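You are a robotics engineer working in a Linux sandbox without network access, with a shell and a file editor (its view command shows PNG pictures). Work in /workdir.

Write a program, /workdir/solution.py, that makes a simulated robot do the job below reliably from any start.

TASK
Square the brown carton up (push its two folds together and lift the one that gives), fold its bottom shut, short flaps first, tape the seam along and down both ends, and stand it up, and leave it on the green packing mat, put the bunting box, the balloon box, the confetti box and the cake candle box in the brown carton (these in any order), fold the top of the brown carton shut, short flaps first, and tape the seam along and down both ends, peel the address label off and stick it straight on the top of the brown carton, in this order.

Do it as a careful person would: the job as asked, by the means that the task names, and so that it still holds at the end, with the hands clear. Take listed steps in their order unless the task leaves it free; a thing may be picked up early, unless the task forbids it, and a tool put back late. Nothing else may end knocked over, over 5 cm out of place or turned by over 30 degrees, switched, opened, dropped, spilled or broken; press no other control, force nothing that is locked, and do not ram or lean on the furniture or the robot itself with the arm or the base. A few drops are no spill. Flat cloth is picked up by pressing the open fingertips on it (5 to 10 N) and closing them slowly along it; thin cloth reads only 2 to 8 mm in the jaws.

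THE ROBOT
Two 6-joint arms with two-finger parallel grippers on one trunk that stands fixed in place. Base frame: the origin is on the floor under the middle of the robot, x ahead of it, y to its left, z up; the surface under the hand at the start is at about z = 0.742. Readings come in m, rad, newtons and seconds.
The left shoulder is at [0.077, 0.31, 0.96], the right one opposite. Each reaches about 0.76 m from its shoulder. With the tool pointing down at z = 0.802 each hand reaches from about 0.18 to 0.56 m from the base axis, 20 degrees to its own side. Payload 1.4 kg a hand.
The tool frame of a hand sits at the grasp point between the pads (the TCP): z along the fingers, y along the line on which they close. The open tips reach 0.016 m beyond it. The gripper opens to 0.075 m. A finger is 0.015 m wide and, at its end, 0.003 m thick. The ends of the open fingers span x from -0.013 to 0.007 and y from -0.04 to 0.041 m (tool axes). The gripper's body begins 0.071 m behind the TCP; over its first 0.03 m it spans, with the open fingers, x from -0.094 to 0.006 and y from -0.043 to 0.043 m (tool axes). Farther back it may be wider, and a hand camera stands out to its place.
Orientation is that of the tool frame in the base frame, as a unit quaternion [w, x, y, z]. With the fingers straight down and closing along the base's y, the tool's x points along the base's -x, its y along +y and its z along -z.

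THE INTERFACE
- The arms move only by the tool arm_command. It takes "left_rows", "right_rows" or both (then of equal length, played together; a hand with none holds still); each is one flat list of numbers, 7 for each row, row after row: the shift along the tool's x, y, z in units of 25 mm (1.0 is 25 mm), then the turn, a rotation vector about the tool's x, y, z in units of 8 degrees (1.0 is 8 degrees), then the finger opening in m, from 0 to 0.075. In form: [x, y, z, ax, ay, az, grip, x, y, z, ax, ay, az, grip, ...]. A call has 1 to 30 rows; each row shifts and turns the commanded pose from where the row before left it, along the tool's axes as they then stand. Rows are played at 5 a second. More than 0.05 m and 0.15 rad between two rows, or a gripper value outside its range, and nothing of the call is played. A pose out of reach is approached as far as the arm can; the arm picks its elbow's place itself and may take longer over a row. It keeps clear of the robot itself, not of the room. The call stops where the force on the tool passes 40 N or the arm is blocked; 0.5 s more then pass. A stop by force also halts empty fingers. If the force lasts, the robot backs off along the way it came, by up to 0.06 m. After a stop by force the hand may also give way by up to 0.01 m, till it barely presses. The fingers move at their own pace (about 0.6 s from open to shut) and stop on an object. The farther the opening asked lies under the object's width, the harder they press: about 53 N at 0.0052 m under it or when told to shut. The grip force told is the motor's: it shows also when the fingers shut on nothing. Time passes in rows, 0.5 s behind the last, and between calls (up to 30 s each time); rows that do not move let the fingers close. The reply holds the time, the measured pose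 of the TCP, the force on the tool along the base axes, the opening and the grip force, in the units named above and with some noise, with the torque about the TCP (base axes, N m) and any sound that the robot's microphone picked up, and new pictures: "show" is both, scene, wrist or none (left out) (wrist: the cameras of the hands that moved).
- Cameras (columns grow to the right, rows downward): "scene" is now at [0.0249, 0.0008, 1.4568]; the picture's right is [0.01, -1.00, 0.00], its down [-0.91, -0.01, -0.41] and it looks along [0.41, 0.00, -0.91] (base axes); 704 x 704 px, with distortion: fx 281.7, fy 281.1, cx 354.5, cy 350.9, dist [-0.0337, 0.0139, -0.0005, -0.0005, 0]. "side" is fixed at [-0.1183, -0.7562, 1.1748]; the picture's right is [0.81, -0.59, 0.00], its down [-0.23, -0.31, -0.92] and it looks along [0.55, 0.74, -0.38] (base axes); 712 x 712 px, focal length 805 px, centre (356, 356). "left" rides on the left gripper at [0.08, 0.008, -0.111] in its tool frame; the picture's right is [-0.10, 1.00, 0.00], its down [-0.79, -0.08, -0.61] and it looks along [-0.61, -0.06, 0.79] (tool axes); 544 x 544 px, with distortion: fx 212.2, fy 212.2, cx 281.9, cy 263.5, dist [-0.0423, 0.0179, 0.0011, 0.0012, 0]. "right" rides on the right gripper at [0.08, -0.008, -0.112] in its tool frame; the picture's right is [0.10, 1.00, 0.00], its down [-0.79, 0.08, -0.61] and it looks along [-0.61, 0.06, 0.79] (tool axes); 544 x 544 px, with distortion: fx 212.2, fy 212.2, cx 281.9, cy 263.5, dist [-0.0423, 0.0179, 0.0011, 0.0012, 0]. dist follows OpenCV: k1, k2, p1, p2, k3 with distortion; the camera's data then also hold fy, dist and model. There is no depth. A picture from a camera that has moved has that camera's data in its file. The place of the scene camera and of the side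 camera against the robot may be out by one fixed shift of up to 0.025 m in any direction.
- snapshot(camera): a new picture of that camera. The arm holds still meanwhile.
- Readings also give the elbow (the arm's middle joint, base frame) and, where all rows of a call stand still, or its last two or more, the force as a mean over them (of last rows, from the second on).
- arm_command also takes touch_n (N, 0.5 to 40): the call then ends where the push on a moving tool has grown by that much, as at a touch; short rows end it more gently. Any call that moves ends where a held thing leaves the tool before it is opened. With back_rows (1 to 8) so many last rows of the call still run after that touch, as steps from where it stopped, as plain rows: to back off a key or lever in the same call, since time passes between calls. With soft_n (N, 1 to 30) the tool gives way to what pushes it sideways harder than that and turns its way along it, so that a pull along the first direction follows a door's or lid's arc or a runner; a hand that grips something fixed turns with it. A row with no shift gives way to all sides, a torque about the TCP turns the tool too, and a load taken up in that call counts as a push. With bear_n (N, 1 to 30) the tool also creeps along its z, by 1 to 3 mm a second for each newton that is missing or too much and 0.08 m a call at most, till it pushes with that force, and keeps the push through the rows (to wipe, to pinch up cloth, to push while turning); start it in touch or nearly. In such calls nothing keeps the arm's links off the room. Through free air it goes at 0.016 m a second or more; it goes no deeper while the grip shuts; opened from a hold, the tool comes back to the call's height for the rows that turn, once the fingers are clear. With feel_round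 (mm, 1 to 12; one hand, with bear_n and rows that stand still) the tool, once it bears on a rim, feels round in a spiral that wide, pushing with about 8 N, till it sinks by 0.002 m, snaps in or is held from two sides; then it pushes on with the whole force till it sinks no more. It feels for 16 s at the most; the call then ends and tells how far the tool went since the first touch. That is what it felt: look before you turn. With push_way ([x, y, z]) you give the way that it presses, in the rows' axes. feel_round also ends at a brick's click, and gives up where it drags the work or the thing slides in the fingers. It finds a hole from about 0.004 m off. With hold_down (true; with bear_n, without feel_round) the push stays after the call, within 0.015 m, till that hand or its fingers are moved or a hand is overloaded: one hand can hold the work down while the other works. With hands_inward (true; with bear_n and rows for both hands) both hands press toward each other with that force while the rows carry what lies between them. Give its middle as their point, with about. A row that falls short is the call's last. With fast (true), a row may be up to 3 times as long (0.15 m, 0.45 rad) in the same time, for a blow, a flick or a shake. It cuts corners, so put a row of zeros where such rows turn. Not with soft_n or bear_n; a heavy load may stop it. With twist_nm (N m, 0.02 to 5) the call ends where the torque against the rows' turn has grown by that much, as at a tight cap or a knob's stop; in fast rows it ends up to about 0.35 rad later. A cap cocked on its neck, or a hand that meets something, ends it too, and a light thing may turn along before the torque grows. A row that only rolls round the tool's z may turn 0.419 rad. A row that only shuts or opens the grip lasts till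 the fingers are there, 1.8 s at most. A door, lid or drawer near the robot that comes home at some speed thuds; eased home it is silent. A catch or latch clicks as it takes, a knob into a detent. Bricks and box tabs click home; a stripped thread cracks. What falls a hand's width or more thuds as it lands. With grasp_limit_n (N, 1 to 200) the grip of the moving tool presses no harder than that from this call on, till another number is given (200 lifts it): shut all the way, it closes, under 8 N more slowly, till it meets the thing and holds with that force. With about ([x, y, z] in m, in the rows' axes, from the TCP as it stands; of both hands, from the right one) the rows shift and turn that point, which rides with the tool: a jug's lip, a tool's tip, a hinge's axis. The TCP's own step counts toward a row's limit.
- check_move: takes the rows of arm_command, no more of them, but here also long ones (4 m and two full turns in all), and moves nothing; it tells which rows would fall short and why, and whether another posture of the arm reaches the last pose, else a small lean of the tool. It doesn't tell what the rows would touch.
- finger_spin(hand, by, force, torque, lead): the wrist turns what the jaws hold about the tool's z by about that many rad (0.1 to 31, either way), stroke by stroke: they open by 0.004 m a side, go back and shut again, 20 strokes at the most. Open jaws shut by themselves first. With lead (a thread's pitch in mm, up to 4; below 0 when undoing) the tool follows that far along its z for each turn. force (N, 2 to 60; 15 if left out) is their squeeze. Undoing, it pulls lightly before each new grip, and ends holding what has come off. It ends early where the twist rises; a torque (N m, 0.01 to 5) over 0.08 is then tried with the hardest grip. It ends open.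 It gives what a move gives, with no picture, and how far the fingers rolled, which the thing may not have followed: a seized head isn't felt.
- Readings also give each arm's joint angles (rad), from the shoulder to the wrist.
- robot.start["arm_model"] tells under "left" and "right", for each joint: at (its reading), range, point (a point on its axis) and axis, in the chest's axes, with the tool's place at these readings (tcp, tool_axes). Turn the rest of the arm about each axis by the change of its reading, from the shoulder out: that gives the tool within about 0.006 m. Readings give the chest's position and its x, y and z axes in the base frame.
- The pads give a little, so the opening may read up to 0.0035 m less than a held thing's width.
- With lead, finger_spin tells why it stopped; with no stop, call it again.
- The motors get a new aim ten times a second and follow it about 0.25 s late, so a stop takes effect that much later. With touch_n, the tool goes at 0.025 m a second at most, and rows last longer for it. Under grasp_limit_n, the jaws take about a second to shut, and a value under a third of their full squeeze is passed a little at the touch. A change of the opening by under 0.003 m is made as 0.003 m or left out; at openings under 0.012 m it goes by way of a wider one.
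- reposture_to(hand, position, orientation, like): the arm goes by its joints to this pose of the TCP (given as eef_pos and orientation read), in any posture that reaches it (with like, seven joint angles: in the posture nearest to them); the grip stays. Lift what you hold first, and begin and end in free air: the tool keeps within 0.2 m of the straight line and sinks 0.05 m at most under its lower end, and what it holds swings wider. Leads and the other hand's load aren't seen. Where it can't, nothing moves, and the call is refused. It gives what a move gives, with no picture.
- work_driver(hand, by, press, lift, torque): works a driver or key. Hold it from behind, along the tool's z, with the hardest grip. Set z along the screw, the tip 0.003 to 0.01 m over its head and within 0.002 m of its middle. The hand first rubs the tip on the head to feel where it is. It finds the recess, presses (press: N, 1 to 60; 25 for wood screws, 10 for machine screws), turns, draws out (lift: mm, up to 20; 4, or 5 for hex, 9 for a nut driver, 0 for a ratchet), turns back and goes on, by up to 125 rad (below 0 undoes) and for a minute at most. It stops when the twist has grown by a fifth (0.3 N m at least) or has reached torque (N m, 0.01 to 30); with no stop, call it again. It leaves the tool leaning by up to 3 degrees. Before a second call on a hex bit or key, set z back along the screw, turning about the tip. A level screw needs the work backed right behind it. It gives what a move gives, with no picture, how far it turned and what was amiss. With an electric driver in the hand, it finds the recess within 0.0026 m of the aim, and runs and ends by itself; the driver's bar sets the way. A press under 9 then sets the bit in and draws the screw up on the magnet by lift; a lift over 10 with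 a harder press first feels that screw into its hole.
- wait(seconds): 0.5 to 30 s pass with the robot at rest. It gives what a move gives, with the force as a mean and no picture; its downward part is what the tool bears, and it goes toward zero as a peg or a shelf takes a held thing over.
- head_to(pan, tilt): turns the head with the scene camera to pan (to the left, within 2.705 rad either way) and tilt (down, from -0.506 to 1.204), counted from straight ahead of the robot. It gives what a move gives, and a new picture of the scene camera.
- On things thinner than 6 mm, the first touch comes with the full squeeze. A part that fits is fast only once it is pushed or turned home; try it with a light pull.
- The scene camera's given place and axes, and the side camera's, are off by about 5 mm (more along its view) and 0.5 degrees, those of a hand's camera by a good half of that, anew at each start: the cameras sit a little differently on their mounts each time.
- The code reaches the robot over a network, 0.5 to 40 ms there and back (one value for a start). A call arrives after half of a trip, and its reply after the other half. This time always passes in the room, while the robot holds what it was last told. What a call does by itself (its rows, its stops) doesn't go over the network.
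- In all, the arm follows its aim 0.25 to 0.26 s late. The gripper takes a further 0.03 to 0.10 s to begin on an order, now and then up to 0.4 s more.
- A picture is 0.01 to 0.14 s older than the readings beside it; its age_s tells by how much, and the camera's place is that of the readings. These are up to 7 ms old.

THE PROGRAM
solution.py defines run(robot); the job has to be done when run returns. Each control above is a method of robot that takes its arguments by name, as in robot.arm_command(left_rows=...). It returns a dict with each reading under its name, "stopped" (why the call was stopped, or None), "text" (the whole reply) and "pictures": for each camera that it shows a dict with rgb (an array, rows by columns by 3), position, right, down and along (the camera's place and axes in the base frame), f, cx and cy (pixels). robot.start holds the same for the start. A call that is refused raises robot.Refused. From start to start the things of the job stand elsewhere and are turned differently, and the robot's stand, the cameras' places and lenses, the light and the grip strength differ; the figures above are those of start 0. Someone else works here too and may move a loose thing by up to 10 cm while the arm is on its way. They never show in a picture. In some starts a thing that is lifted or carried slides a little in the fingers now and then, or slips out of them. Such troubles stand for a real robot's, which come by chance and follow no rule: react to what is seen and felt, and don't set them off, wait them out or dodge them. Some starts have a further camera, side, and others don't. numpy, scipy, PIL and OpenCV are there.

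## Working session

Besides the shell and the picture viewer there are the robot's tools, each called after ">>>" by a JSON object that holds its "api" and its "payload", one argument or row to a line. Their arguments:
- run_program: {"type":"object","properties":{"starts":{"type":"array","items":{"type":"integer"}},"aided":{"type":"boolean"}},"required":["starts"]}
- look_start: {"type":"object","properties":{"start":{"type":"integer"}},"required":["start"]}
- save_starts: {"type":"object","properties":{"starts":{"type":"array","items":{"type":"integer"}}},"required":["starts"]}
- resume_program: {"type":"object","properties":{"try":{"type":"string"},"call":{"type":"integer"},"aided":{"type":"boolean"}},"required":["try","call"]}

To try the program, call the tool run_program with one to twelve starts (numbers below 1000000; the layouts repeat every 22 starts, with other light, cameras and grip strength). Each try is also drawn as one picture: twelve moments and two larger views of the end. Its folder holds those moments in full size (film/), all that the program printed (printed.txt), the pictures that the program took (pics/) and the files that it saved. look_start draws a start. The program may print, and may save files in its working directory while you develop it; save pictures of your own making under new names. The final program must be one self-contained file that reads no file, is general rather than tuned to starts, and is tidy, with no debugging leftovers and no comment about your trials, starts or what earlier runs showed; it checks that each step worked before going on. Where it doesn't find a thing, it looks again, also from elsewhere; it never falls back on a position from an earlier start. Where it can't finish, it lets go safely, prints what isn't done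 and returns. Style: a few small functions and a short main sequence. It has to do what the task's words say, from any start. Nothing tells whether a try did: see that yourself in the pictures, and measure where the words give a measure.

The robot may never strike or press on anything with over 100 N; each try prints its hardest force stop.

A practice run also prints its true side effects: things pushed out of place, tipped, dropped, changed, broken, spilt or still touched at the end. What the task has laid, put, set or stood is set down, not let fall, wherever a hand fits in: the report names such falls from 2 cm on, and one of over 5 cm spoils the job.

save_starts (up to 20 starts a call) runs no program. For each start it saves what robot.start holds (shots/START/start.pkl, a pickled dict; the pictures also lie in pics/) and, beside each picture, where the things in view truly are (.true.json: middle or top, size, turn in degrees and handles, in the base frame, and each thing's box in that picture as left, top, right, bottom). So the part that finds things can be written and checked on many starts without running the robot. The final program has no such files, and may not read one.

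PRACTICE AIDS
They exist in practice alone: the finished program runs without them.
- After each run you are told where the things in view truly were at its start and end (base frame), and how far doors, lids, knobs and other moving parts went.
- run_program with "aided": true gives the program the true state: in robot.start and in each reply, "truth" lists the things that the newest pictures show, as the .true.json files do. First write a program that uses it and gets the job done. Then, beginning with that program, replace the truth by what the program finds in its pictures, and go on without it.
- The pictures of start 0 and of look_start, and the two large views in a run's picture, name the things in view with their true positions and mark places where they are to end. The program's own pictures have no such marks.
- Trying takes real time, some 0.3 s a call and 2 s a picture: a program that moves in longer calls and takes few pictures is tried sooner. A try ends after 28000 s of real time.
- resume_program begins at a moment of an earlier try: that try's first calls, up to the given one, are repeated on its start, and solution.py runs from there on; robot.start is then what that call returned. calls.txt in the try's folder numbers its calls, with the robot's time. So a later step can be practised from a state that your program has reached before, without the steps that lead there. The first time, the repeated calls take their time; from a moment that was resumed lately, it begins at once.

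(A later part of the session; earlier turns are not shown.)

```bash
cd /workdir && wc -l src/*.py solution.py && cat src/h_square.py
```

```text
   171 src/a_geom.py
   125 src/b_cam.py
   245 src/c_move.py
   193 src/d_plan.py
   101 src/e_carton.py
   236 src/f_see.py
   197 src/f_watch.py
    70 src/g_handle.py
   147 src/h_square.py
   169 src/i_flaps.py
   175 src/j_gun.py
   174 src/k_boxes.py
    86 src/l_label.py
   199 src/m_job.py
   165 src/z_dev.py
  2256 solution.py
  4709 total


# ---------------------------------------------------------------- squaring the carton up

def raise_flap(rig, carton):
    """Slip a fingertip between the two layers and bend the upper flap up, to bare the lower one."""
    v = carton.R[:, 1]
    yaw, things = bearing(v) / DEG, list(rig.things.values())

    def lift(R):
        arc = [pushing(low_tip(carton.spot(0.085, -0.0365 - FLAP * np.cos(a), 0.003 + FLAP * np.sin(a)), R, OPEN),
                       5 * (np.cos(a) * Z + np.sin(a) * v) * (a > 0)) for a in np.linspace(0, 60, 7) * DEG]
        return [low_tip(carton.spot(0.085, along, 0.003), R, OPEN) for along in (-0.137, -0.12)] + arc

    def plan(hand, holder):
        path = choose(hand, [lift(lean(yaw - hand.s * turn, pitch, camera * hand.s)) for camera in (90, -90) for pitch in (38, 32, 45)
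                             for turn in (10, 0, 20, -10, 30, -20, 40, 50, 60, 70)], things, enough=0.02)
        holds = [[tips(carton.spot(0.09 - holder.s * 0.055, -0.02, 0.01), R)]
                 for R in leanings(holder, carton.middle, turns=(20, 40, 60, 0, 80), pitches=(60, 50, 45))]
        return hand, path, holder, choose(holder, [way * len(path) for way in holds], things, bodies(hand, path), enough=0.015)[0]

    hands = rig.hands[::-1] if yaw > -15 else rig.hands
    try:
        hand, path, holder, hold = plan(*hands)
    except Failed:
        hand, path, holder, hold = plan(*hands[::-1])
    rig.travel(holder, raised(hold, 0.03), carton.blocks())
    rig.travel(hand, raised(path[0], 0.03), carton.blocks())
    confirm(rig, carton)
    rig.move({holder: [hold, pushing(hold, -16 * Z)], hand: [raised(path[0], 0.008)]}, speed=0.08)
    for height in (0, 0.0016, -0.0016, 0.0032):
        rig.settle({hand: raised(path[0], height)}, within=0.0007)
        rig.move({hand: [raised(path[1], height)]}, speed=0.03, rest=1)
        if hand.force @ v > -7:
            break
    else:
        raise Failed("the fingertip finds no gap under the flap")
    rig.move({hand: [raised(pose, height) for pose in path[2:]]}, speed=0.07, rest=1)
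    rig.move({hand: [(path[-1][0] - 0.04 * v + 0.02 * Z, *path[-1][1:3])], holder: [hold, raised(hold, 0.06)]}, speed=0.1)
    return carton.but(flaps={**carton.flaps, ("back", BOTTOM): -32 * DEG})


def shift(rig, carton, goal):
    """Draw the lying carton over the mat, by its raised flap, to lie like goal."""
    along, flap = np.clip((carton.middle - carton.wall("back").p) @ carton.seam, -0.05, 0.05), ("back", BOTTOM)
    bent = {**carton.flaps, flap: min(carton.flaps[flap], -42 * DEG)}
    steps = turning(carton.but(flaps=bent), goal.but(flaps=bent), 0, carton.middle[2] + 0.012)
    grips = [(along, 0.056, swing) for swing in (0, 20, -20, 40, -40, 60, -60)]
    lead(rig, *take_flap(rig, [carton, *steps[1:]], *flap, rig.hands, lambda hand: grips, carton.flaps[flap] - bent[flap]))
    return goal


def upend(rig, carton, goal):
    """Stand the lying carton up like goal, by the upper one of the flaps that point toward the robot."""
    name, steps = carton.facing(Z), turning(carton, goal, 90 * DEG, rig.mat[2] + 0.17)
    dip = max(0.0, carton.flaps[name, goal.upper] + 28 * DEG)
    lead(rig, *take_flap(rig, steps[:1] + steps[1 + int(dip / 0.2):], name, goal.upper, rig.hands,
                         lambda hand: [(hand.s * (LONG / 2 - 0.02), 0.045, swing) for swing in (80, 65, 95, 50) if dip < 0.15]
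                         + [(hand.s * along, 0.058, swing) for along in (0.03, 0) for swing in (45, 55, 35)], dip))
    return goal


def fold_walls(rig, carton, angle):
    """Hold the lower layer down, push the free fold toward the other and lift it along its arc up to angle."""
    left, right = rig.hands
    (u, v, _), things = carton.R.T, list(rig.things.values())
    flat = carton.skew < 20 * DEG
    pins = [tips(carton.spot(0.074 if flat else -0.035, -0.098, 0.001), lean(bearing(v) / DEG - turn, 38, 90))
            for turn in ((15, 10, 20) if flat else (5, 15, 25))]
    before, pin = choose(left, [[backed(pin, 0.055), pin] for pin in pins], things, enough=0.015)
    way_in = [(pin[0] - 0.032 * v + 0.014 * Z, *pin[1:])] * (not flat) + [raised(pin, 0.005), pin]

    def on_wall(a, R, off=0.0):
        along, out = u * np.cos(a) + Z * np.sin(a), u * np.sin(a) - Z * np.cos(a)
        return tips(carton.spot(LONG / 2, 0, 0) + along * 0.135 + out * (0.006 + off), R)

    def arc(R):
        angles = np.linspace(max(carton.skew, 8 * DEG), angle, 12)
        if flat:
            start = [tips(carton.spot(0.275, 0, -0.0005), R), pushing(tips(carton.spot(0.249, 0, -0.0005), R), -4 * u)]
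        else:
            start = [(on_wall(carton.skew, R, 0.01)[0] + distance * u, R, 0.0) for distance in (0.04, 0)]
        return start + [pushing(on_wall(a, R), 3.5 * (Z * np.cos(a) - u * np.sin(a))) for a in angles]

    path = choose(right, [arc(rot(Z * turn * DEG) @ frame(-Z * np.sin(pitch * DEG) - u * np.cos(pitch * DEG), -v))
                          for pitch in ((50, 45) if flat else (35, 40)) for turn in (0, -20, -40)], things, bodies(left, [pin]))
    rig.travel(right, raised(path[0], 0.02), carton.blocks())
    rig.travel(left, before, carton.blocks())
    rig.move({left: [*way_in, pushing(pin, -15 * Z + 3 * v)]}, speed=0.08)
    rig.settle({right: path[0]})
    rig.move({right: path[1:]}, speed=0.07, rest=1)
    tell(rig, 'folded')  # DEV
    back = np.linspace(angle, max(angle - 72 * DEG, 15 * DEG), 7)
    rig.move({right: [on_wall(a, path[0][1]) for a in back] + [(on_wall(back[-1], path[0][1])[0] + 0.05 * u, path[0][1])]}, speed=0.1)
    rig.move({left: [*way_in[::-1], before]}, speed=0.1)
    return carton.but(skew=angle - 57 * DEG)


def squeeze(rig, steps, spot):
    """Take the carton through the steps between two fingertips that press on its end walls, at this spot from its middle."""
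    carton, things = steps[0], list(rig.things.values())

    def pressing(hand, share, turn, pitch):
        way = []
        for step in steps:
            inward = -hand.s * step.seam
            p = step.middle + step.R @ carton.R.T @ spot - inward * (LONG / 2 + BOARD + 0.002)
            z = lean(bearing(inward) / DEG + np.clip(hand.s * turn + share * (90 - bearing(step.seam) / DEG), -45, 45), pitch)[:, 2]
            way.append(pushing(tips(p, frame(z, hand.s * unit(cross(z, inward)) - 0.5 * inward)), 13 * inward + 0.5 * Z))
        return [(way[0][0] - 0.03 * unit(way[0][3]), *way[0][1:3]), *way, (way[-1][0] - 0.03 * unit(way[-1][3]), *way[-1][1:3])]

    def along(first, last, **options):
        rig.move({hand: path[first:last] for hand, path in paths.items()}, speed=0.05, **options)
        if max(hand.force @ unit(path[last - 1][3]) for hand, path in paths.items()) > -5:
            raise Failed("the carton isn't between the hands")

    paths = {hand: choose(hand, [pressing(hand, *way) for way in product((0, 0.5, 1), (22, 28, 16), (25, 32, 45))], things)
             for hand in rig.hands}
    for hand in rig.hands:
        rig.travel(hand, paths[hand][0], carton.blocks())
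    rig.settle({hand: path[0] for hand, path in paths.items()}, within=0.002)
    confirm(rig, carton)
    rig.move({hand: [path[1][:3]] for hand, path in paths.items()}, speed=0.05)
    along(1, 2, rest=1)
    tell(rig, 'squeezed')  # DEV
    along(2, 3, rest=3)
    tell(rig, 'hanging')  # DEV
    along(3, len(steps) + 1, rest=1)
    tell(rig, 'down')  # DEV
    rig.move({hand: [path[-2][:3], path[-1]] for hand, path in paths.items()}, speed=0.05)
    return steps[-1]


def carry(rig, carton, goal):
    """Move the shut carton to stand like goal."""
    return squeeze(rig, turning(carton, goal, 0, carton.middle[2] + 0.003), 0.015 * Z)


def lay_over(rig, carton, goal):
    """Lay the carton, which stands on its open flaps, on its far wall like goal.

    Held near its upper near edge, it hangs aslant, and comes down on that wall."""
    edge = goal.flap(goal.facing(-Z), TOP)
    edge = edge.p + edge.R[:, 1] * FLAP / 2
    steps = [goal.placed(edge + rot(-a * goal.seam) @ (goal.middle - edge) + lift * Z, rot(-a * goal.seam) @ goal.R)
             for a, lift in zip(V(40, 40, 30, 20, 10, 0) * DEG, (0.015, 0, 0, 0, 0, 0))]
    return squeeze(rig, [carton, *steps], 0.048 * cross(Z, carton.seam) + 0.027 * Z)
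```

```bash
cd /workdir && cat src/m_job.py && cat k33.py && ls runs | tail -30
```

```text
# ---------------------------------------------------------------- the job
# Each stage looks at the carton as last seen, does the one step that is due and returns the carton as it should then be.
# When nothing is left to do, it returns None.

def gun_rest(rig):
    """Where the gun lies between its uses, so that the right hand can take it for taping."""
    return lying_gun(V(np.clip(rig.mat[0] - 0.025, 0.47, 0.53), min(-0.38, rig.mat[1] - 0.33), TABLE_TOP + 0.025), -85 * DEG)


def gun_at(rig, goal, within, turn):
    gun = thing(rig, "gun")
    return np.linalg.norm(gun.p - goal.p) < within and abs(wrap(bearing(gun.R[:, 0]) - bearing(goal.R[:, 0]))) < turn


def thing(rig, name):
    """Where this thing lies; if that isn't known, the head looks round for it."""
    views = other_views(rig)
    while name not in rig.things:
        view = next(views, None)
        if view is None:
            raise Failed(f"the {name} doesn't show")
        follow_things(rig, view)
    return rig.things[name]


def hand_for(rig, name):
    return rig.left if thing(rig, name).p[1] > rig.mat[1] else rig.right


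def make_room(rig, carton):
    """Move the boxes out of the way of the carton and the gun."""
    low, high = min(rig.mat[1] - 0.31, -0.26), max(rig.mat[1] + 0.25, 0.24)
    reserved = [Block(V(0.5, (low + high) / 2, TABLE_TOP), np.eye(3), V(0.4, (high - low) / 2, 0.04)), gun_rest(rig)]
    if rig.troubled:
        gun = thing(rig, "gun")
        reserved.append(Block(gun.p + gun.R @ (HANDLE - 0.025 * X), gun.R, V(0.045, 0.032, 0.03)))
    for name in sorted(set(BOXES) - set(rig.stowed), key=lambda name: -abs(thing(rig, name).p[1])):
        if not lies_well(rig, hand_for(rig, name), name, rig.things[name], reserved):
            return set_aside(rig, carton, hand_for(rig, name), name, reserved)
    return None


def square_up(rig, carton):
    """Bare the lower layer, bring the carton to where both hands reach it, and fold its walls past square so that they stay."""
    if carton.skew > 68 * DEG:
        return None
    if carton.flaps["back", BOTTOM] > (-26 if rig.troubled and carton.skew < 20 * DEG else -15) * DEG:
        return raise_flap(rig, carton)
    y, angle = (0.075, 88 * DEG) if carton.skew < 23 * DEG else (-0.02, 143 * DEG)
    goal = carton.but(p=V(np.clip(rig.mat[0] - 0.04, 0.48, 0.52), rig.mat[1] + y, carton.p[2]), R=LYING)
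    if carton.like(goal, 0.012, 4 * DEG):
        return fold_walls(rig, carton, angle)
    turn = rotvec(LYING @ carton.R.T)
    return shift(rig, carton, goal if np.linalg.norm(turn) < 55 * DEG else goal.placed(goal.middle, rot(turn / 2) @ carton.R))


def closing_place(rig, carton, end):
    """The carton standing with this end up, where both hands and the gun reach all round it."""
    if end == BOTTOM:
        x = np.clip(rig.mat[0] - 0.11, 0.465, 0.475)
        middle = V(x, -0.055 - (x - 0.465), MAT_TOP + TALL / 2 + FLAP)
    else:
        x = np.clip(rig.mat[0] - 0.052, 0.46, 0.495)
        middle = V(x, np.clip(rig.mat[1] - 0.092, -0.05, 0.008 - 1.3 * max(x - 0.47, 0)), MAT_TOP + (TALL + BOARD) / 2)
    R = standing(105 * DEG, BOTTOM) if end == BOTTOM else rot(15 * DEG * Z) @ rot(np.pi * Y) @ standing(90 * DEG, BOTTOM)
    return carton.but(skew=90 * DEG).placed(middle, R).but(skew=carton.skew)


def splayed(carton):
    return max(carton.flaps[name, carton.upper] for name in (carton.near, carton.far)) < -4 * DEG


def seal(rig, carton, end):
    """Shut the long flaps and run one more strip over them."""
    carton = fold_long(rig, carton)
    park(rig, rig.right, carton)
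    rig.strips[end], rig.whole_strip = rig.strips[end] + 1, False
    return tape(rig, see(rig, carton, carton), AIMS[(rig.strips[end] - 1) % len(AIMS)])


def close(rig, carton, end):
    """Fold this end shut, short flaps first, and tape it."""
    if carton.shut(end) and (rig.whole_strip or rig.strips[end] >= len(AIMS)) and shows_tape(head_view(rig), carton):
        return None
    if rig.troubled and (moved := make_room(rig, carton)):
        return moved
    if not gun_at(rig, gun_rest(rig), 0.02, 8 * DEG):
        return move_gun(rig, carton, gun_rest(rig))
    goal = closing_place(rig, carton, end)
    if abs(carton.R[2, 1]) < 0.5:
        return upend(rig, carton, goal)
    if carton.shut(end):
        if not carton.like(goal, 0.018):
            return carry(rig, carton, goal)
        return seal(rig, carton.sprung(), end)
    if rig.troubled and carton.flaps[carton.facing(carton.seam), end] < 15 * DEG and not splayed(carton):
        return spread(rig, carton)
    if not carton.like(goal, 0.007 if rig.troubled else 0.018):
        return slide(rig, carton, goal)
    right, left = carton.facing(-carton.seam), carton.facing(carton.seam)
    for name, least, fold in ((right, 50, fold_right), (left, 50, fold_left), (carton.near, 25, tuck)):
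        if carton.flaps[name, end] < least * DEG:
            return fold(rig, carton)
    return seal(rig, carton, end)


def loading_place(rig, carton):
    """The carton standing with its top up, where both hands reach into it."""
    middle = V(np.clip(rig.mat[0] - 0.07, 0.445, 0.472), 0, MAT_TOP + (TALL + BOARD) / 2)
    return carton.placed(middle, rot(np.pi * Y) @ standing(90 * DEG, BOTTOM))


def stand_up(rig, carton):
    """Turn the carton over in two quarter turns."""
    if carton.R[2, 1] > 0.5:
        return None
    if carton.R[2, 1] > -0.5:
        return upend(rig, carton, loading_place(rig, carton))
    middle = V(*closing_place(rig, carton, BOTTOM).middle[:2] + (0.042, 0.03), MAT_TOP + WIDE / 2 + BOARD)
    return lay_over(rig, carton, carton.placed(middle, rot(np.pi / 2 * Y) @ standing(90 * DEG, BOTTOM)))


def fill(rig, carton):
    """Each hand lays its two boxes in the carton's other half, the first in the far row."""
    for name in set(BOXES) & set(rig.things):
        if (abs((rig.things[name].p - carton.middle) @ carton.R) < V(LONG, TALL, WIDE) / 2 + 0.012).all():
            count_in(rig, carton, name, rig.things[name])
    waiting = [name for name in BOXES if name not in rig.stowed]
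    if not waiting:
        return None
    if not carton.like(loading_place(rig, carton), 0.007 if rig.troubled else 0.015, 5 * DEG):
        return slide(rig, carton, loading_place(rig, carton))
    if not rig.stowed and not splayed(carton):
        return spread(rig, carton)
    hand = hand_for(rig, waiting[0])
    if rig.troubled and (moved := make_room(rig, carton)):
        return moved
    return stow(rig, carton, hand, waiting[0], 1 if len(waiting) % 2 == 0 else -1)


def label(rig, carton):
    """Move the label from the feeder onto the carton's top."""
    if not carton.like(closing_place(rig, carton, TOP), 0.02, 8 * DEG):
        return carry(rig, carton, closing_place(rig, carton, TOP))
    view, waiting = head_view(rig), label_on(thing(rig, "feeder"))
    if shows_label(view, label_spot(carton)):
        return None
    if not shows_label(view, waiting):
        raise Failed("the label doesn't show")
    return put_label(rig, carton, waiting)


def put_gun_back(rig, carton):
    return None if gun_at(rig, rig.gun_home, 0.02, 10 * DEG) else move_gun(rig, carton, rig.gun_home)


STAGES = {"making room": (make_room, 12),
          "squaring the carton up": (square_up, 18),
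          "closing and taping its bottom": (lambda rig, carton: close(rig, carton, BOTTOM), 26),
          "standing it up on the mat": (stand_up, 8),
          "putting the boxes in": (fill, 20),
          "closing and taping its top": (lambda rig, carton: close(rig, carton, TOP), 24),
          "sticking the label on": (label, 8),
          "putting the gun back": (put_gun_back, 6)}


def work(rig, stage, steps):
    """Do the stage step by step, looking after each what has come of it."""
    for _ in range(steps):
        step_log(rig, stage)  # DEV
        before = rig.carton
        try:
            expected, rig.troubled = stage(rig, before), 0
        except Failed as trouble:
            print(f"{trouble}: looking again")
            say('!! trouble', trouble, [f.name for f in traceback.extract_tb(trouble.__traceback__)][1:])  # DEV
            expected, rig.troubled = rig.carton, rig.troubled + 1
            withdraw(rig, expected)
        if expected is None:
            return
        for hand in rig.hands:
            park(rig, hand, expected)
        see(rig, expected, before)
    raise Failed("too many tries")


def run(robot):
    rig, undone = Rig(robot), list(STAGES)
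    try:
        survey(rig)
        while undone:
            work(rig, *STAGES[undone[0]])
            del undone[0]
    except Failed as trouble:
        print(f"Stopped, because {trouble}. Not done: {'; '.join(undone)}.")
        if rig.carton:
            withdraw(rig, rig.carton)
"stability of the two-fingertip squeeze"
from scan import *
import sys
from scipy.optimize import minimize
K=1/(GIVE+FLEX)
def tip(side,q): p,R,P,A=chain(side,q); t=p+R[:,2]*TIP; return t,cross(A,t-P).T,R
def stab(cmds,d):
    "equilibrium with |tips|=d from the commanded poses; least stiffness (N/m at the tips), force"
    q0=np.r_[joints_for('left',*cmds[0])[0],joints_for('right',*cmds[1])[0]]; KK=np.r_[K,K]
    def g(q):
        a,Ja,_=tip('left',q[:6]); b,Jb,_=tip('right',q[6:]); u=unit(a-b); return np.linalg.norm(a-b)-d,np.r_[u@Ja,-u@Jb],a,b,Ja,Jb
    r=minimize(lambda q:(0.5*KK@(q-q0)**2,KK*(q-q0)),q0,jac=True,constraints=dict(type='eq',fun=lambda q:g(q)[0],jac=lambda q:g(q)[1]),method='SLSQP',options=dict(ftol=1e-12,maxiter=300))
    q=r.x; _,G,a,b,Ja,Jb=g(q); F=(KK*(q-q0))@G/(G@G)
    Hg=np.array([(g(q+1e-5*e)[1]-g(q-1e-5*e)[1])/2e-5 for e in np.eye(12)]); Hs=np.diag(KK)-F*(Hg+Hg.T)/2
    from scipy.linalg import null_space,eigh
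    N=null_space(G[None]); w,v=eigh(N.T@Hs@N,N.T@np.diag(KK)@N); m=N@v[:,0]; da,db=Ja@m[:6],Jb@m[6:]; n=max(np.linalg.norm(da),np.linalg.norm(db))
    return F,w[0],a,b,da/n,db/n
def run(f,c,show=True):
    rig=Dry((0.485,0,0.742)); rig.carton=c; got=[]
    def move(paths,**o):
        if len(paths)==2 and len(paths[rig.left][0])>3:
            for pl,pr in zip(paths[rig.left],paths[rig.right]):
                got.append((pl,pr))
        Dry.move(rig,paths,**o)
    rig.move=move; lib.confirm=lambda *a:0; f(rig,c); return rig,got
if __name__=='__main__':
  for psi in (105,109):
    c=stand(0.465,-0.055,psi,BOTTOM); c=c.but(flaps={**c.flaps,**{(w,BOTTOM):90*DEG for w in WALLS}})
    rig,got=run(lib.stand_up,c)
    for pl,pr in got[:4]:
        for d in (0.217,0.221,0.229):
            F,w,a,b,da,db=stab([rig.left.command(pl),rig.right.command(pr)],d)
            print(psi,d,'F %.1f stab %.2f'%(F,w),'off',((a-pl[0]-pl[1][:,2]*TIP)*1000).round(),((b-pr[0]-pr[1][:,2]*TIP)*1000).round(),'mode',da.round(1),db.round(1),'z',pl[1][:,2].round(2),pr[1][:,2].round(2),'x',pl[1][:,0].round(1))
095_start24
096_start24
097_start24
098_start24
099_start30
099_start31
099_start32
099_start33
099_start34
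099_start35
099_start36
099_start37
099_start38
099_start39
099_start45
099_start65
100_start38
101_start65
102_start46
102_start47
102_start48
102_start49
102_start50
102_start51
102_start52
102_start53
102_start54
102_start55
102_start56
102_start57
```

```bash
cd /workdir && cat src/c_move.py && cat src/g_handle.py && cat src/z_dev.py | head -170
```

```text
# ---------------------------------------------------------------- moving

class Hand:
    """One arm: its last commanded pose, and what is known of how its readings differ from the truth."""

    def __init__(self, side, reply):
        self.side, self.s = side, SIDE[side]
        self.read(reply)
        self.aim, self.grip, self.trim, self.astray = self.reading, OPEN, np.zeros(3), False
        self.hold()
        self.error, self.doubt = ERROR_MEAN.copy(), np.diag(ERROR_SPREAD**2)

    def hold(self, load=np.zeros((0, 4)), weight=0.0, centre=0 * Z, source=None):
        """Note what the hand holds: balls that fill it, its weight and its centre of gravity (tool axes), and where it took it."""
        self.load, self.weight, self.centre, self.source = load, weight, centre, source

    def read(self, reply):
        w, x, y, z = reply[self.side + "_orientation"]
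        self.reading = np.array(reply[self.side + "_eef_pos"]), Rotation.from_quat([x, y, z, w]).as_matrix()
        self.force = np.array(reply.get(self.side + "_mean force", reply[self.side + "_contact_force"]))
        self.torque, self.opening = np.array(reply[self.side + "_wrist_torque"]), reply[self.side + "_opening"]
        self.squeeze = reply[self.side + "_finger_force"]

    def offset(self, pose, terms=16):
        return error_terms(self.side, *pose)[:, :terms] @ self.error[:terms]

    def to_true(self, pose):
        e = self.offset(pose)
        return pose[0] + e[:3], rot(e[3:]) @ pose[1]

    def to_reading(self, pose):
        guess = pose
        for _ in range(2):
            e = self.offset(guess)
            guess = pose[0] - e[:3], rot(-e[3:]) @ pose[1]
        return guess

    def learn(self, H, seen, noise):
        """Take in one measure of the errors, unless it is far from all that is known; tells whether it did."""
        news, weight = seen - H @ self.error, np.linalg.inv(H @ self.doubt @ H.T + noise)
        say('   chi %.1f' % (news @ weight @ news))  # DEV
        if news @ weight @ news > 40:
            return False
        gain = self.doubt @ H.T @ weight
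        self.error, self.doubt = self.error + gain @ news, self.doubt - gain @ H @ self.doubt
        return True

    def room(self, pose):
        return joints_for(self.side, *self.to_reading(pose))[1]

    def body(self, pose):
        """Balls that fill the arm, the hand and what it holds."""
        held = np.column_stack([pose[0] + self.load[:, :3] @ pose[1].T, self.load[:, 3]])
        return np.vstack([balls(self.side, pose[:2], pose[2] if len(pose) > 2 else self.grip), held])

    @property
    def pose(self):
        return self.to_true(self.reading)

    def command(self, pose):
        """What to aim at so that the hand comes to this pose while it exerts the pose's force there."""
        p, R = self.to_reading(pose[:2])
        wrench = self.weight * np.r_[Z, cross(R @ self.centre, Z)]
        if len(pose) > 3:
            wrench += np.r_[pose[3], cross(R[:, 2] * TIP, pose[3])] if len(pose[3]) == 3 else pose[3]
        if wrench.any():
            q = joints_for(self.side, p, R)[0]
            _, _, P, A = chain(self.side, q)
            p, R = chain(self.side, q + (GIVE + FLEX) * (cross(A, p - P) @ wrench[:3] + A @ wrench[3:]))[:2]
        return p + self.trim, R


class Rig:
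    """The robot, with absolute moves in the frame in which the head camera sees the mat."""

    def __init__(self, robot):
        self.robot, self.reply = robot, robot.start
        self.left, self.right = self.hands = [Hand(side, robot.start) for side in SIDE]
        self.mat = self.head_error = self.drawings = self.carton = self.gun_home = None
        self.things, self.stowed, self.heard, self.strips = {}, {}, set(), {BOTTOM: 0, TOP: 0}
        self.troubled, self.peels, self.whole_strip = 0, 0, False

    def call(self, name, **args):
        try:
            self.reply = getattr(self.robot, name)(**args)
        except self.robot.Refused as refusal:
            raise Failed(f"the robot refused a call ({refusal})") from refusal
        self.heard.update(re.findall(r"\w+", " ".join(re.findall(r"heard:(.*)", self.reply.get("text", "")))))
        for hand in self.hands:
            if hand.side + "_eef_pos" in self.reply:
                hand.read(self.reply)
        return self.reply

    def play(self, tracks, **options):
        """Play one (pose as read, opening) a row for each hand."""
        length = max(len(track) for track in tracks.values())
        tracks = {hand: track + track[-1:] * (length - len(track)) for hand, track in tracks.items()}
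        for first in range(0, length, 30):
            parts, args = {hand: track[first:first + 30] for hand, track in tracks.items()}, {}
            for hand, part in parts.items():
                (p, R), rows = hand.aim, []
                for (p1, R1), grip in part:
                    rows += [*(R.T @ (p1 - p) / 0.025), *(rotvec(R.T @ R1) / (8 * DEG)), grip]
                    p, R = p1, R1
                args[hand.side + "_rows"] = [float(v) for v in rows]
            reply = self.call("arm_command", **args, **options)
            short = re.search(r"row (\d+):.*short by ([\d.]+) m and ([\d.]+) rad", reply["text"])
            for hand, part in parts.items():
                poses, hand.grip = [hand.aim] + [pose for pose, _ in part], part[-1][1]
                hand.aim, hand.astray = poses[-1], hand.astray or bool(short)
                if short:
                    a, b = poses[int(short[1]) - 1:][:2]
                    missed = (float(short[2]) + 0.14 * float(short[3])) * (f"{hand.side} hand out of reach" in reply["text"])
                    hand.aim = between(a, b, max(0.0, 1 - missed / (gap(a, b) + 1e-9)))
            if reply["stopped"]:
                for hand in self.hands:
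                    hand.aim, hand.astray = hand.reading, True
                raise Failed("a move was stopped")
            if short and max(gap(hand.aim, track[-1][0]) for hand, track in tracks.items()) > 0.015:
                raise Failed("a move fell short")

    def move(self, paths, speed=0.2, turn=0.7, rest=0, **options):
        """Lead each hand through its waypoints (position, axes[, opening]), in step with the other."""
        legs = max(len(path) for path in paths.values())
        tracks = {hand: [] for hand in paths}
        last = {hand: (hand.aim, hand.grip) for hand in paths}
        for leg in range(legs):
            ends = {hand: (hand.command(path[leg]), path[leg][2] if len(path[leg]) > 2 else last[hand][1])
                    if leg < len(path) else last[hand] for hand, path in paths.items()}
            rows = max(rows_needed(last[hand][0], ends[hand][0], speed, turn) for hand in paths)
            for hand in paths:
                tracks[hand] += [(within_reach(hand.side, between(last[hand][0], ends[hand][0], (n + 1) / rows)), ends[hand][1])
                                 for n in range(rows)]
            last = ends
        self.play({hand: track + track[-1:] * rest for hand, track in tracks.items()}, **options)

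    def swing(self, goals, **options):
        """Bring each hand to its pose by turning all joints evenly."""
        tracks = {}
        for hand, goal in goals.items():
            if hand.room(goal[:2]) < 0:
                raise Failed(f"a pose of the {hand.side} hand is out of reach")
            hand.trim = np.zeros(3)
            grip = goal[2] if len(goal) > 2 else hand.grip
            tracks[hand] = [(pose, grip) for pose in sweep(hand.side, hand.aim, hand.command(goal))]
        self.play(tracks, **options)

    def travel(self, hand, goal, blocks=()):
        """Bring a hand to a pose, round the things, these blocks and the other hand."""
        other = self.other(hand)
        vias = route(hand, goal, [*self.things.values(), *blocks], other.body(other.pose))
        hand.trim = np.zeros(3)
        aims = [hand.aim] + [hand.command(pose) for pose in [*vias, goal]]
        self.play({hand: [(pose, goal[2]) for a, b in zip(aims, aims[1:]) for pose in sweep(hand.side, a, b)]})

    def reset(self, hand, pose):
        """Send a hand to a pose by its joints, so that its aim is known again after a stop."""
        hand.trim = np.zeros(3)
        p, R = hand.command(pose)
        self.call("reposture_to", hand=hand.side, position=p.tolist(), orientation=np.roll(Rotation.from_matrix(R).as_quat(), 1).tolist())
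        hand.aim, hand.astray = (p, R), False

    def other(self, hand):
        return self.right if hand is self.left else self.left

    def settle(self, poses, within=0.001, speed=0.1):
        """Go to poses in free air, and take out what the soft joints leave of the way."""
        for _ in range(4):
            self.move({hand: [pose] for hand, pose in poses.items()}, speed=speed, rest=1)
            misses = {hand: pose[0] - hand.pose[0] for hand, pose in poses.items()}
            if max(np.linalg.norm(miss) for miss in misses.values()) < within:
                break
            for hand, miss in misses.items():
                hand.trim = np.clip(hand.trim + 0.9 * miss, -0.04, 0.04)

    def grip(self, hand, opening, **options):
        self.play({hand: [(hand.aim, opening)] * 2}, **options)
        return hand.opening

    def look(self, hand):
        """A picture of the hand's camera, placed by the mat where that shows; the arm's errors are learnt from it."""
        raw, pivot = Camera(self.call("snapshot", camera=hand.side)["pictures"][hand.side]), hand.reading[0]
        H = error_terms(hand.side, *hand.reading)
        slack = np.r_[[0.0008] * 3, [0.3 * DEG] * 3]
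        spread = np.sqrt(np.diag(H @ hand.doubt @ H.T) + slack**2)
        known = H @ hand.error
        cam = raw.moved(known, pivot)
        fit = fit_to_mat(cam, self.mat, pivot + known[:3], 3 * spread, rough=spread[3:].max() > DEG)
        if fit is None or not hand.learn(H, known + fit[0], fit[1] + np.diag(slack**2)):
            return cam
        return cam.moved(fit[0], pivot + known[:3])


def gap(a, b):
    return np.linalg.norm(a[0] - b[0]) + 0.1 * np.linalg.norm(a[1] - b[1])


def within_reach(side, pose):
    """The pose itself, or one close to it where it lies just beyond the arm's limits."""
    q, room = joints_for(side, *pose)
    nearest = pose if room >= 0 else chain(side, np.clip(q, LOW, HIGH))[:2]
    if gap(nearest, pose) > 0.025:
        raise Failed(f"a move of the {side} hand is out of reach")
    room < 0 and say('   projected %.4f' % gap(nearest, pose))  # DEV
    return nearest


def sweep(side, a, b, pace=1.0):
    """Poses from a to b with all joints turning evenly, each within one row's reach of the last."""
    q0, q1 = joints_for(side, *a)[0], joints_for(side, *b)[0]
    poses = [chain(side, q0 + (q1 - q0) * t)[:2] for t in np.linspace(0, 1, 9)]
    rows = int(np.ceil(8 / pace * max(max(np.linalg.norm(b[0] - a[0]) / 0.042, np.linalg.norm(rotvec(a[1].T @ b[1])) / 0.135)
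                                      for a, b in zip(poses, poses[1:])) + 1e-6))
    return [chain(side, q0 + (q1 - q0) * (n + 1) / rows)[:2] for n in range(rows)]


def rows_needed(a, b, speed, turn):
    return int(max(1, np.ceil(np.linalg.norm(b[0] - a[0]) / (0.2 * speed) - 0.02),
                   np.ceil(np.linalg.norm(rotvec(a[1].T @ b[1])) / (0.2 * turn) - 0.02)))


def parked(hand):
    return V(0.2, 0.5 * hand.s, 0.99), rot(hand.s * 0.5 * Z) @ DOWN


def calibrate(rig):
    """Show each hand's camera the mat from several postures."""
    views = [(-0.07, 0.17, 0.17, -10, 25, 0), (-0.09, 0.10, 0.14, -75, 25, 20), (-0.12, 0.03, 0.13, -20, 5, -25),
             (-0.11, 0.14, 0.14, 50, 25, 25), (-0.02, 0.20, 0.15, -70, 20, -25), (-0.08, 0.12, 0.2, -30, 40, 0)]
    for hand in rig.hands:
        for x, y, z, yaw, pitch, roll in views:
            R = rot(hand.s * yaw * DEG * Z) @ rot(-pitch * DEG * Y) @ rot(hand.s * roll * DEG * X) @ DOWN
            p = rig.mat + V(x, hand.s * y, z)
            while hand.room((p, R)) < 0.1 and p[0] > 0.25:
                p = p - 0.02 * X
            if hand.room((p, R)) > 0.05:
                rig.swing({hand: (p, R)})
                rig.look(hand)
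        rig.swing({hand: parked(hand)})
    common = np.mean([hand.error[10:12] for hand in rig.hands], 0)
    rig.mat[:2] -= common
    for hand in rig.hands:
        hand.error[10:12] -= common


# ---------------------------------------------------------------- handling the carton by a flap

def turning(carton, goal, angle, height):
    """The steps by which the carton is lifted, turned by angle about its length and set down like goal."""
    rest = rotvec(goal.R @ (rot(carton.seam * angle) @ carton.R).T)
    last = min(height, goal.middle[2] + 0.025)
    return [carton, *[carton.placed(V(*(carton.middle + (goal.middle - carton.middle) * t)[:2], np.interp(t, (0.7, 1), (height, last))),
                                    rot(rest * t) @ rot(carton.seam * angle * t) @ carton.R)
                      for t in np.linspace(0, 1, int(abs(angle) / 0.39) + 4)], goal]


def take_flap(rig, steps, name, end, hands, grips, dip=0.0):
    """Pinch a long flap so that the hand can go through the steps; grips offers where along it, how far out and how slanting.

    With dip, the hand comes turned ahead by that much about the crease."""
    first, flaps = steps[0], [step.flap(name, end) for step in steps]
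    crease, out, inward = first.on_flap(name, end)

    def ways(hand):
        for (along, radius, swing), side in product(grips(hand), (1, -1)):
            z = -out * np.cos(swing * DEG) - hand.s * first.seam * np.sin(swing * DEG)
            p, R = crease + out * radius + first.seam * along, frame(z, cross(inward, z) * side)
            poses = [(flap.p + flap.R @ flaps[0].R.T @ (p - flaps[0].p), flap.R @ flaps[0].R.T @ R, 0.0) for flap in flaps]
            poses[0], opening = (p, rot(cross(inward, out) * dip) @ R, 0.0), min(0.03 + 0.04 * dip, OPEN)
            yield [backed(poses[0], 0.05, opening), backed(poses[0], 0, opening), *poses, backed(poses[-1], 0.045, 0.03)]

    hand, path = choose_hand(ways, list(rig.things.values()), hands)
    park(rig, rig.other(hand), first)
    rig.travel(hand, path[0], first.blocks())
    confirm(rig, first)
    rig.move({hand: path[1:2]}, speed=0.1)
    if not 0.001 < rig.grip(hand, 0.0, grasp_limit_n=35) < 0.0055:
        raise Failed("the fingers missed the flap")
    return hand, path[2:]


def lead(rig, hand, path):
    """Go through the path with the pinched flap, and let go."""
    rig.move({hand: path[:-1]}, speed=0.08, turn=0.4, rest=1)
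    rig.grip(hand, 0.03)
    rig.move({hand: path[-1:]}, speed=0.1)


def take_near_flap(rig, steps, hands):
    """Pinch the near flap from above, or from its end where it leans in."""
    carton = steps[0]
    ends = (70, 85) if carton.flaps[carton.near, carton.upper] > 12 * DEG else ()
    return take_flap(rig, steps, carton.near, carton.upper, hands,
                     lambda hand: [(hand.s * 0.05, 0.058, swing) for swing in (45, 35, 55)]
                     + [(hand.s * (LONG / 2 - 0.02), 0.056, swing) for swing in ends])


def slide(rig, carton, goal):
    """Draw the standing carton to goal by its near flap."""
    lead(rig, *take_near_flap(rig, turning(carton, goal, 0, carton.middle[2] + 0.003), rig.hands))
    return goal


def hold_down(rig, carton, spots, poses):
    """Press the left fingertips on the shut carton, at one of these spots from its top's middle, clear of the right hand in these poses.

    Returns the path by which to let go."""
    presses = [tips(carton.top + spot + 0.003 * Z, lean(yaw, pitch)) for spot, pitch, yaw in product(spots, (45, 50, 55), (-30, -15, -45))]
    above, press, firmly = choose(rig.left, [[raised(press, 0.04), press, pushing(press, -18 * Z)] for press in presses], (),
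                                  [np.vstack(bodies(rig.right, poses))])
    rig.travel(rig.left, above, carton.blocks())
    rig.move({rig.left: [press, firmly]}, speed=0.06, rest=1)
    return [press, above]


# ================================================================ dev harness
import pickle, os, sys, json, traceback, time
np.set_printoptions(precision=3, suppress=True, linewidth=170)
LOG = open('log.txt', 'w'); DRY = False; HOOK = None
def say(*a):
    LOG.write(" ".join(map(str,a))+"\n"); LOG.flush()
TRACE=open('trace.txt','w')
def trace(n,name,k,r):
    fs=[f.name for f in traceback.extract_stack()[:-2] if f.name not in ('g','call','play','move','work','experiment','run','<lambda>','<module>') and 'solution' in f.filename][-3:]
    out='%d %.0fs %s %s'%(n,r.get('clock',0),'/'.join(fs),name if name!='arm_command' else 'rows%d'%(len(k.get('left_rows') or k.get('right_rows'))//7))
    if name=='snapshot': out+=' '+k['camera']
    for h in ('left','right'):
        if h+'_rows' in k and 'RIG' in globals():
            hand=getattr(RIG,h); hand.read(r); p,R=hand.pose
            out+=' | %s tip %s f %s o %.4f'%(h[0].upper(),((p+R[:,2]*TIP)*1000).round().astype(int),hand.force.round().astype(int),hand.opening)
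    if 'right_rows' in k and RIG.right.weight>1 and RIG.carton:
        c=RIG.carton; b=RIG.right.body(RIG.right.pose); d=b[-4:-2,:3].mean(0)-c.top; n=b[-17,:3]-b[-13,:3]
        out+=' roller s %.0f x %.0f z %.0f rise %.0f tq %.2f'%(d@c.seam*1000,d@cross(c.seam,Z)*1000,d[2]*1000,np.arctan2(n[2],n@c.seam)/DEG,RIG.right.torque@cross(c.seam,Z)); a=unit(b[-3,:3]-b[-4,:3]); a*=np.sign(a[0]); out+=' tilt %.1f yaw %.1f'%(np.arcsin(a[2])/DEG,np.arcsin(a@c.seam)/DEG)
    out+=' '+' '.join(l for l in r.get('text','').split('\n') if l.startswith('heard'))
    TRACE.write(out+'\n'); TRACE.flush()
class Counted:
    def __init__(s, robot, n=0): s.r = robot; s.Refused = getattr(robot,'Refused',ValueError); s.n = n; s.start = robot.start; s.truth = {}; s.note(robot.start)
    def note(s, r):
        s.now = {t['name']: t for t in r.get('truth', [])}
        s.truth.update(s.now)
    def __getattr__(s, name):
        f = getattr(s.r, name)
        def g(**k):
            r = f(**k); s.n += 1; s.note(r)
            trace(s.n,name,k,r)
            if r.get('stopped'): say('   [%d] stop:' % s.n, str(r['stopped'])[:150])
            for line in r.get('text', '').split('\n'):
                if not line.startswith(('heard: rip','left_', 'right_', 'clock', 'chest', 'head', 'left joints', 'right joints', 'stopped in', 'stops so', 'taken')) and line: say('   [%d] text:' % s.n, line[:200])
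            return r
        return g
class Packer(pickle.Pickler):
    def persistent_id(s,o):
        return (type(o).__name__,o.__dict__) if globals().get(type(o).__name__) is type(o) and hasattr(o,'__dict__') else None
class Unpacker(pickle.Unpickler):
    def persistent_load(s,k):
        o=globals()[k[0]].__new__(globals()[k[0]]); o.__dict__.update(k[1]); return o
def checkpoint(rig, name, **state):
    robot, reply = rig.robot, rig.reply; rig.robot = rig.reply = None
    f=open(f'cp_{name}.pkl', 'wb'); Packer(f,4).dump(dict(n=robot.n, truth=robot.truth, rig={k: v for k, v in rig.__dict__.items() if k not in ('left', 'right', 'hands')}, hands=[h.__dict__ for h in rig.hands], state=state)); f.close()
    rig.robot, rig.reply = robot, reply; say('== cp', name, 'call', robot.n)
def restore(robot, path):
    d = Unpacker(open(path, 'rb')).load(); c = Counted(robot, d['n']); c.truth = {**d['truth'], **c.truth}
    rig = Rig.__new__(Rig); rig.things={}; rig.__dict__.update(d['rig']); rig.robot, rig.reply = c, robot.start
    rig.hands = [Hand.__new__(Hand) for _ in range(2)]
    for h, s in zip(rig.hands, d['hands']): h.trim=np.zeros(3); h.astray=False; h.hold(); h.__dict__.update(s)
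    rig.left, rig.right = rig.hands
    globals()['RIG'] = rig
    return rig, d['state']
TELL=True
def tell(rig, tag='', cams=None, names=None, T=None):
    if cams is None and not TELL: return
    T = dict(T or {})
    if cams is None: cams=('side','scene') if rig.side else ('scene',)
    for c in cams:
        rig.call('snapshot', camera=c); T.update(rig.robot.now)
    out = []
    for n, t in T.items():
        if 'now' in t: out.append(n[13:].replace(' flap', '').replace('bottom', 'B').replace('top', 'T') + '=%.0f' % t['now'])
        elif n in (names or ('brown carton',)): out.append('%s %s y%s t%s' % (n, t.get('centre'), t.get('yaw'), t.get('tilt')))
    out = [o.replace('brown carton','C').replace('front ','f').replace('back ','b').replace('left ','l').replace('right ','r') for o in out if not o.endswith(('=0','=-0')) and not o.startswith('back wall')]
    say('[%d]' % rig.robot.n, *([tag, 'L', rig.left.pose[0], rig.left.force.round(0), 'R', rig.right.pose[0], rig.right.force.round(0)] if tag else []), ' '.join(sorted(out)))
    return T
def run(robot):
    try: experiment(robot)
    except KeyboardInterrupt: say('enough')
    except Exception: say(traceback.format_exc()); _print('EXC')
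def tip(p,Rm,g=0.0): return (p-Rm[:,2]*TIP,Rm,g)
def flat(T):
    c=T['brown carton']; C=V(*c['centre'][:2],0.742); a=c['yaw']*DEG; u=V(np.cos(a),np.sin(a),0); return C,u,np.cross(Z,u)
def stiff(rig,h):
    q0=joints_for(h.side,*h.aim)[0]; q1=joints_for(h.side,*h.reading)[0]; p,_,P,A=chain(h.side,q1); J=np.vstack([np.cross(A,p-P).T,A.T])
    say('     ',h.side,'dq',q1-q0,'tau',(J.T@np.r_[h.force,rig.reply[h.side+'_wrist_torque']]).round(2))
def chk(h,pose,tag=''):
    b=balls(h.side,pose[:2],pose[2] if len(pose)>2 else 0); say('   chk',tag,h.side,'room %.2f plinth %.3f table %.3f'%(h.room(pose[:2]),PLINTH.clearance(b),TABLE.clearance(b[4:])))
def fresh(robot):
    rig=Rig(Counted(robot)); globals()['RIG']=rig; return rig
def low(p,Rm,g=0.075):
    "pose that puts the lower finger's tip at p"
    up=Rm[:,1]*np.sign(Rm[2,1]); return (p-Rm[:,2]*TIP+up*(g/2+0.0015),Rm,g)
def campose(at, target, up):
    "tool pose that puts the hand camera at `at`, with `target` in the free upper part of the picture; `up`: where tool x points"
    d=unit(target-at); R=frame(d,up)@rot(Y*12*DEG); return at-R@CAMERA,R
def merit(h,pose,blocks=()):
    b=balls(h.side,pose[:2],pose[2] if len(pose)>2 else 0)
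    return min(h.room(pose[:2])*0.1,PLINTH.clearance(b),TABLE.clearance(b[4:]),*[k.clearance(b) for k in blocks])
def bestview(h,at,target,other=None,blocks=()):
    d=unit(target-at); e=unit(np.cross(d,V(0.3,0.2,1))); out=[]
    ob=balls(other.side,other.pose,other.opening) if other else None
    for a in np.arange(0,360,15)*DEG:
        for t in (-5,0,5):
            R=frame(d,rot(d*a)@e)@rot(Y*t*DEG); pose=(at-R@CAMERA,R,0.075); m=merit(h,pose,blocks)
            if other:
                b=balls(h.side,pose[:2],0.075); m=min(m,(np.linalg.norm(b[:,None,:3]-ob[None,:,:3],axis=2)-b[:,None,3]-ob[None,:,3]).min())
            out.append((m,pose))
    m,pose=max(out,key=lambda o:o[0]); say('   view merit %.3f'%m,pose[0]); return pose if m>0.005 else None
def truth_blocks(T,gun=None):
    out=[]
    for n,t in T.items():
        if n.endswith(' box') or n in ('label feeder','red tape gun'): out.append(Block(t['centre'],rot(Z*t['yaw']*DEG),V(*t['size'])/2))
    if gun and 'red tape gun' not in T: out.append(Block(V(gun[0],gun[1],0.769),rot(Z*gun[2]*DEG),V(0.307,0.125,0.058)/2))
    return out
def angles(T): return {n[13:].replace(' flap','').replace('bottom','B').replace('top','T'):t['now'] for n,t in T.items() if 'now' in t}
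def true_carton(rig,guess=None,cams=('side','scene'),tag='see',T=None):
    if DRY: return guess
    T=tell(rig,tag,cams,None,T); old=rig.robot.truth; c=guess.but() if guess else None
    if c is None:
        C,u,v=flat(old); c=Carton(C+BOARD*Z,np.column_stack([u,v,Z]))
    for n,t in T.items():
        w=n.split()
        if 'now' not in t: continue
        if w[3]=='wall': c.skew=(180-t['now'] if w[2]=='back' else t['now'])*DEG
        else: c.flaps[w[2],1 if w[3]=='top' else -1]=t['now']*DEG
    def res(x):
        k=c.but(p=c.p+x[:3],R=rot(x[3:])@c.R); out=[]
        for n,t in T.items():
            w=n.split()
            if n=='brown carton': out+=[*(k.wall('front').p-t['centre'])]
            elif 'now' in t: out+=[*((k.wall(w[2]) if w[3]=='wall' else k.flap(w[2],1 if w[3]=='top' else -1)).p-t['centre'])]
        return np.r_[out,x*1e-4]
    f=least_squares(res,np.zeros(6)); x=f.x
    if abs(f.fun).max()>0.002: say('   true_carton misfit %.4f'%abs(f.fun).max())
    return c.but(p=c.p+x[:3],R=rot(x[3:])@c.R)
def flatten(c):
    "the same carton with its axes snapped to the level"
    k=np.argmax(abs(c.R[2])); n=c.R[:,k]*np.sign(c.R[2,k]); ax=np.cross(n,Z)
    return c.placed(c.middle,rot(ax)@c.R)
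def why(hand,path,blocks,other=None):
    out=[]
    for n,pose in enumerate(path):
        q,r=joints_for(hand.side,*pose[:2]); m=np.minimum(q-LOW,HIGH-q); out.append((0.15*r if r>=0.03 else r-1,n,'reach' if r<m.min()-1e-9 else 'J%d'%(m.argmin()+1)))
        if r<0.03: continue
        b=hand.body(pose)
        for k,blk,bb,e in [('plinth',PLINTH,b,0),('table',TABLE,b[10:],0.004)]+[('blk%d'%i,x,b,0) for i,x in enumerate(blocks)]:
            cl=[blk.clearance(x[None]) for x in bb]; out.append((min(cl)+e,n,'%s/ball%d'%(k,np.argmin(cl)+len(b)-len(bb))))
        if other is not None: out.append((apart(b,other[min(n,len(other)-1)]),n,'other'))
    seen=set(); res=[]
    for v,n,k in sorted(out):
        if k.split('/')[0] not in seen and len(res)<3 and v<0.03: seen.add(k.split('/')[0]); res.append('%s@%d %.3f'%(k,n,v))
    return ', '.join(res)

_play=Rig.play; CHUNK=0; GUNTRUTH=0
def play(rig,tracks,**o):
    n=max(len(t) for t in tracks.values())
    if not CHUNK or rig.right.weight<1 or rig.right not in tracks or rig.stage!='tape' or np.linalg.norm((rig.right.body(rig.right.pose)[-3,:3]-rig.carton.top)*(1,1,2))>0.21: return _play(rig,tracks,**o)
    for k in range(0,n,CHUNK):
        _play(rig,{h:t[k:k+CHUNK] for h,t in tracks.items() if t[k:k+CHUNK]},**o)
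        if GUNTRUTH:
            rig.call('snapshot',camera='scene'); t=rig.robot.now.get('red tape gun')
            if t: TRACE.write('   true gun %s\n'%{k:v for k,v in t.items() if k not in ('name','box','size')})
Rig.play=play
_move=Rig.move; STEP=0
def move(rig,paths,**o):
    n=max(len(p) for p in paths.values())
    if not STEP or n<8 or DRY: return _move(rig,paths,**o)
    for k in range(0,n,STEP):
        r=_move(rig,{h:p[k:k+STEP] for h,p in paths.items() if p[k:k+STEP]},**o); tell(rig,'step%d'%k)
        if r: return r
Rig.move=move
```

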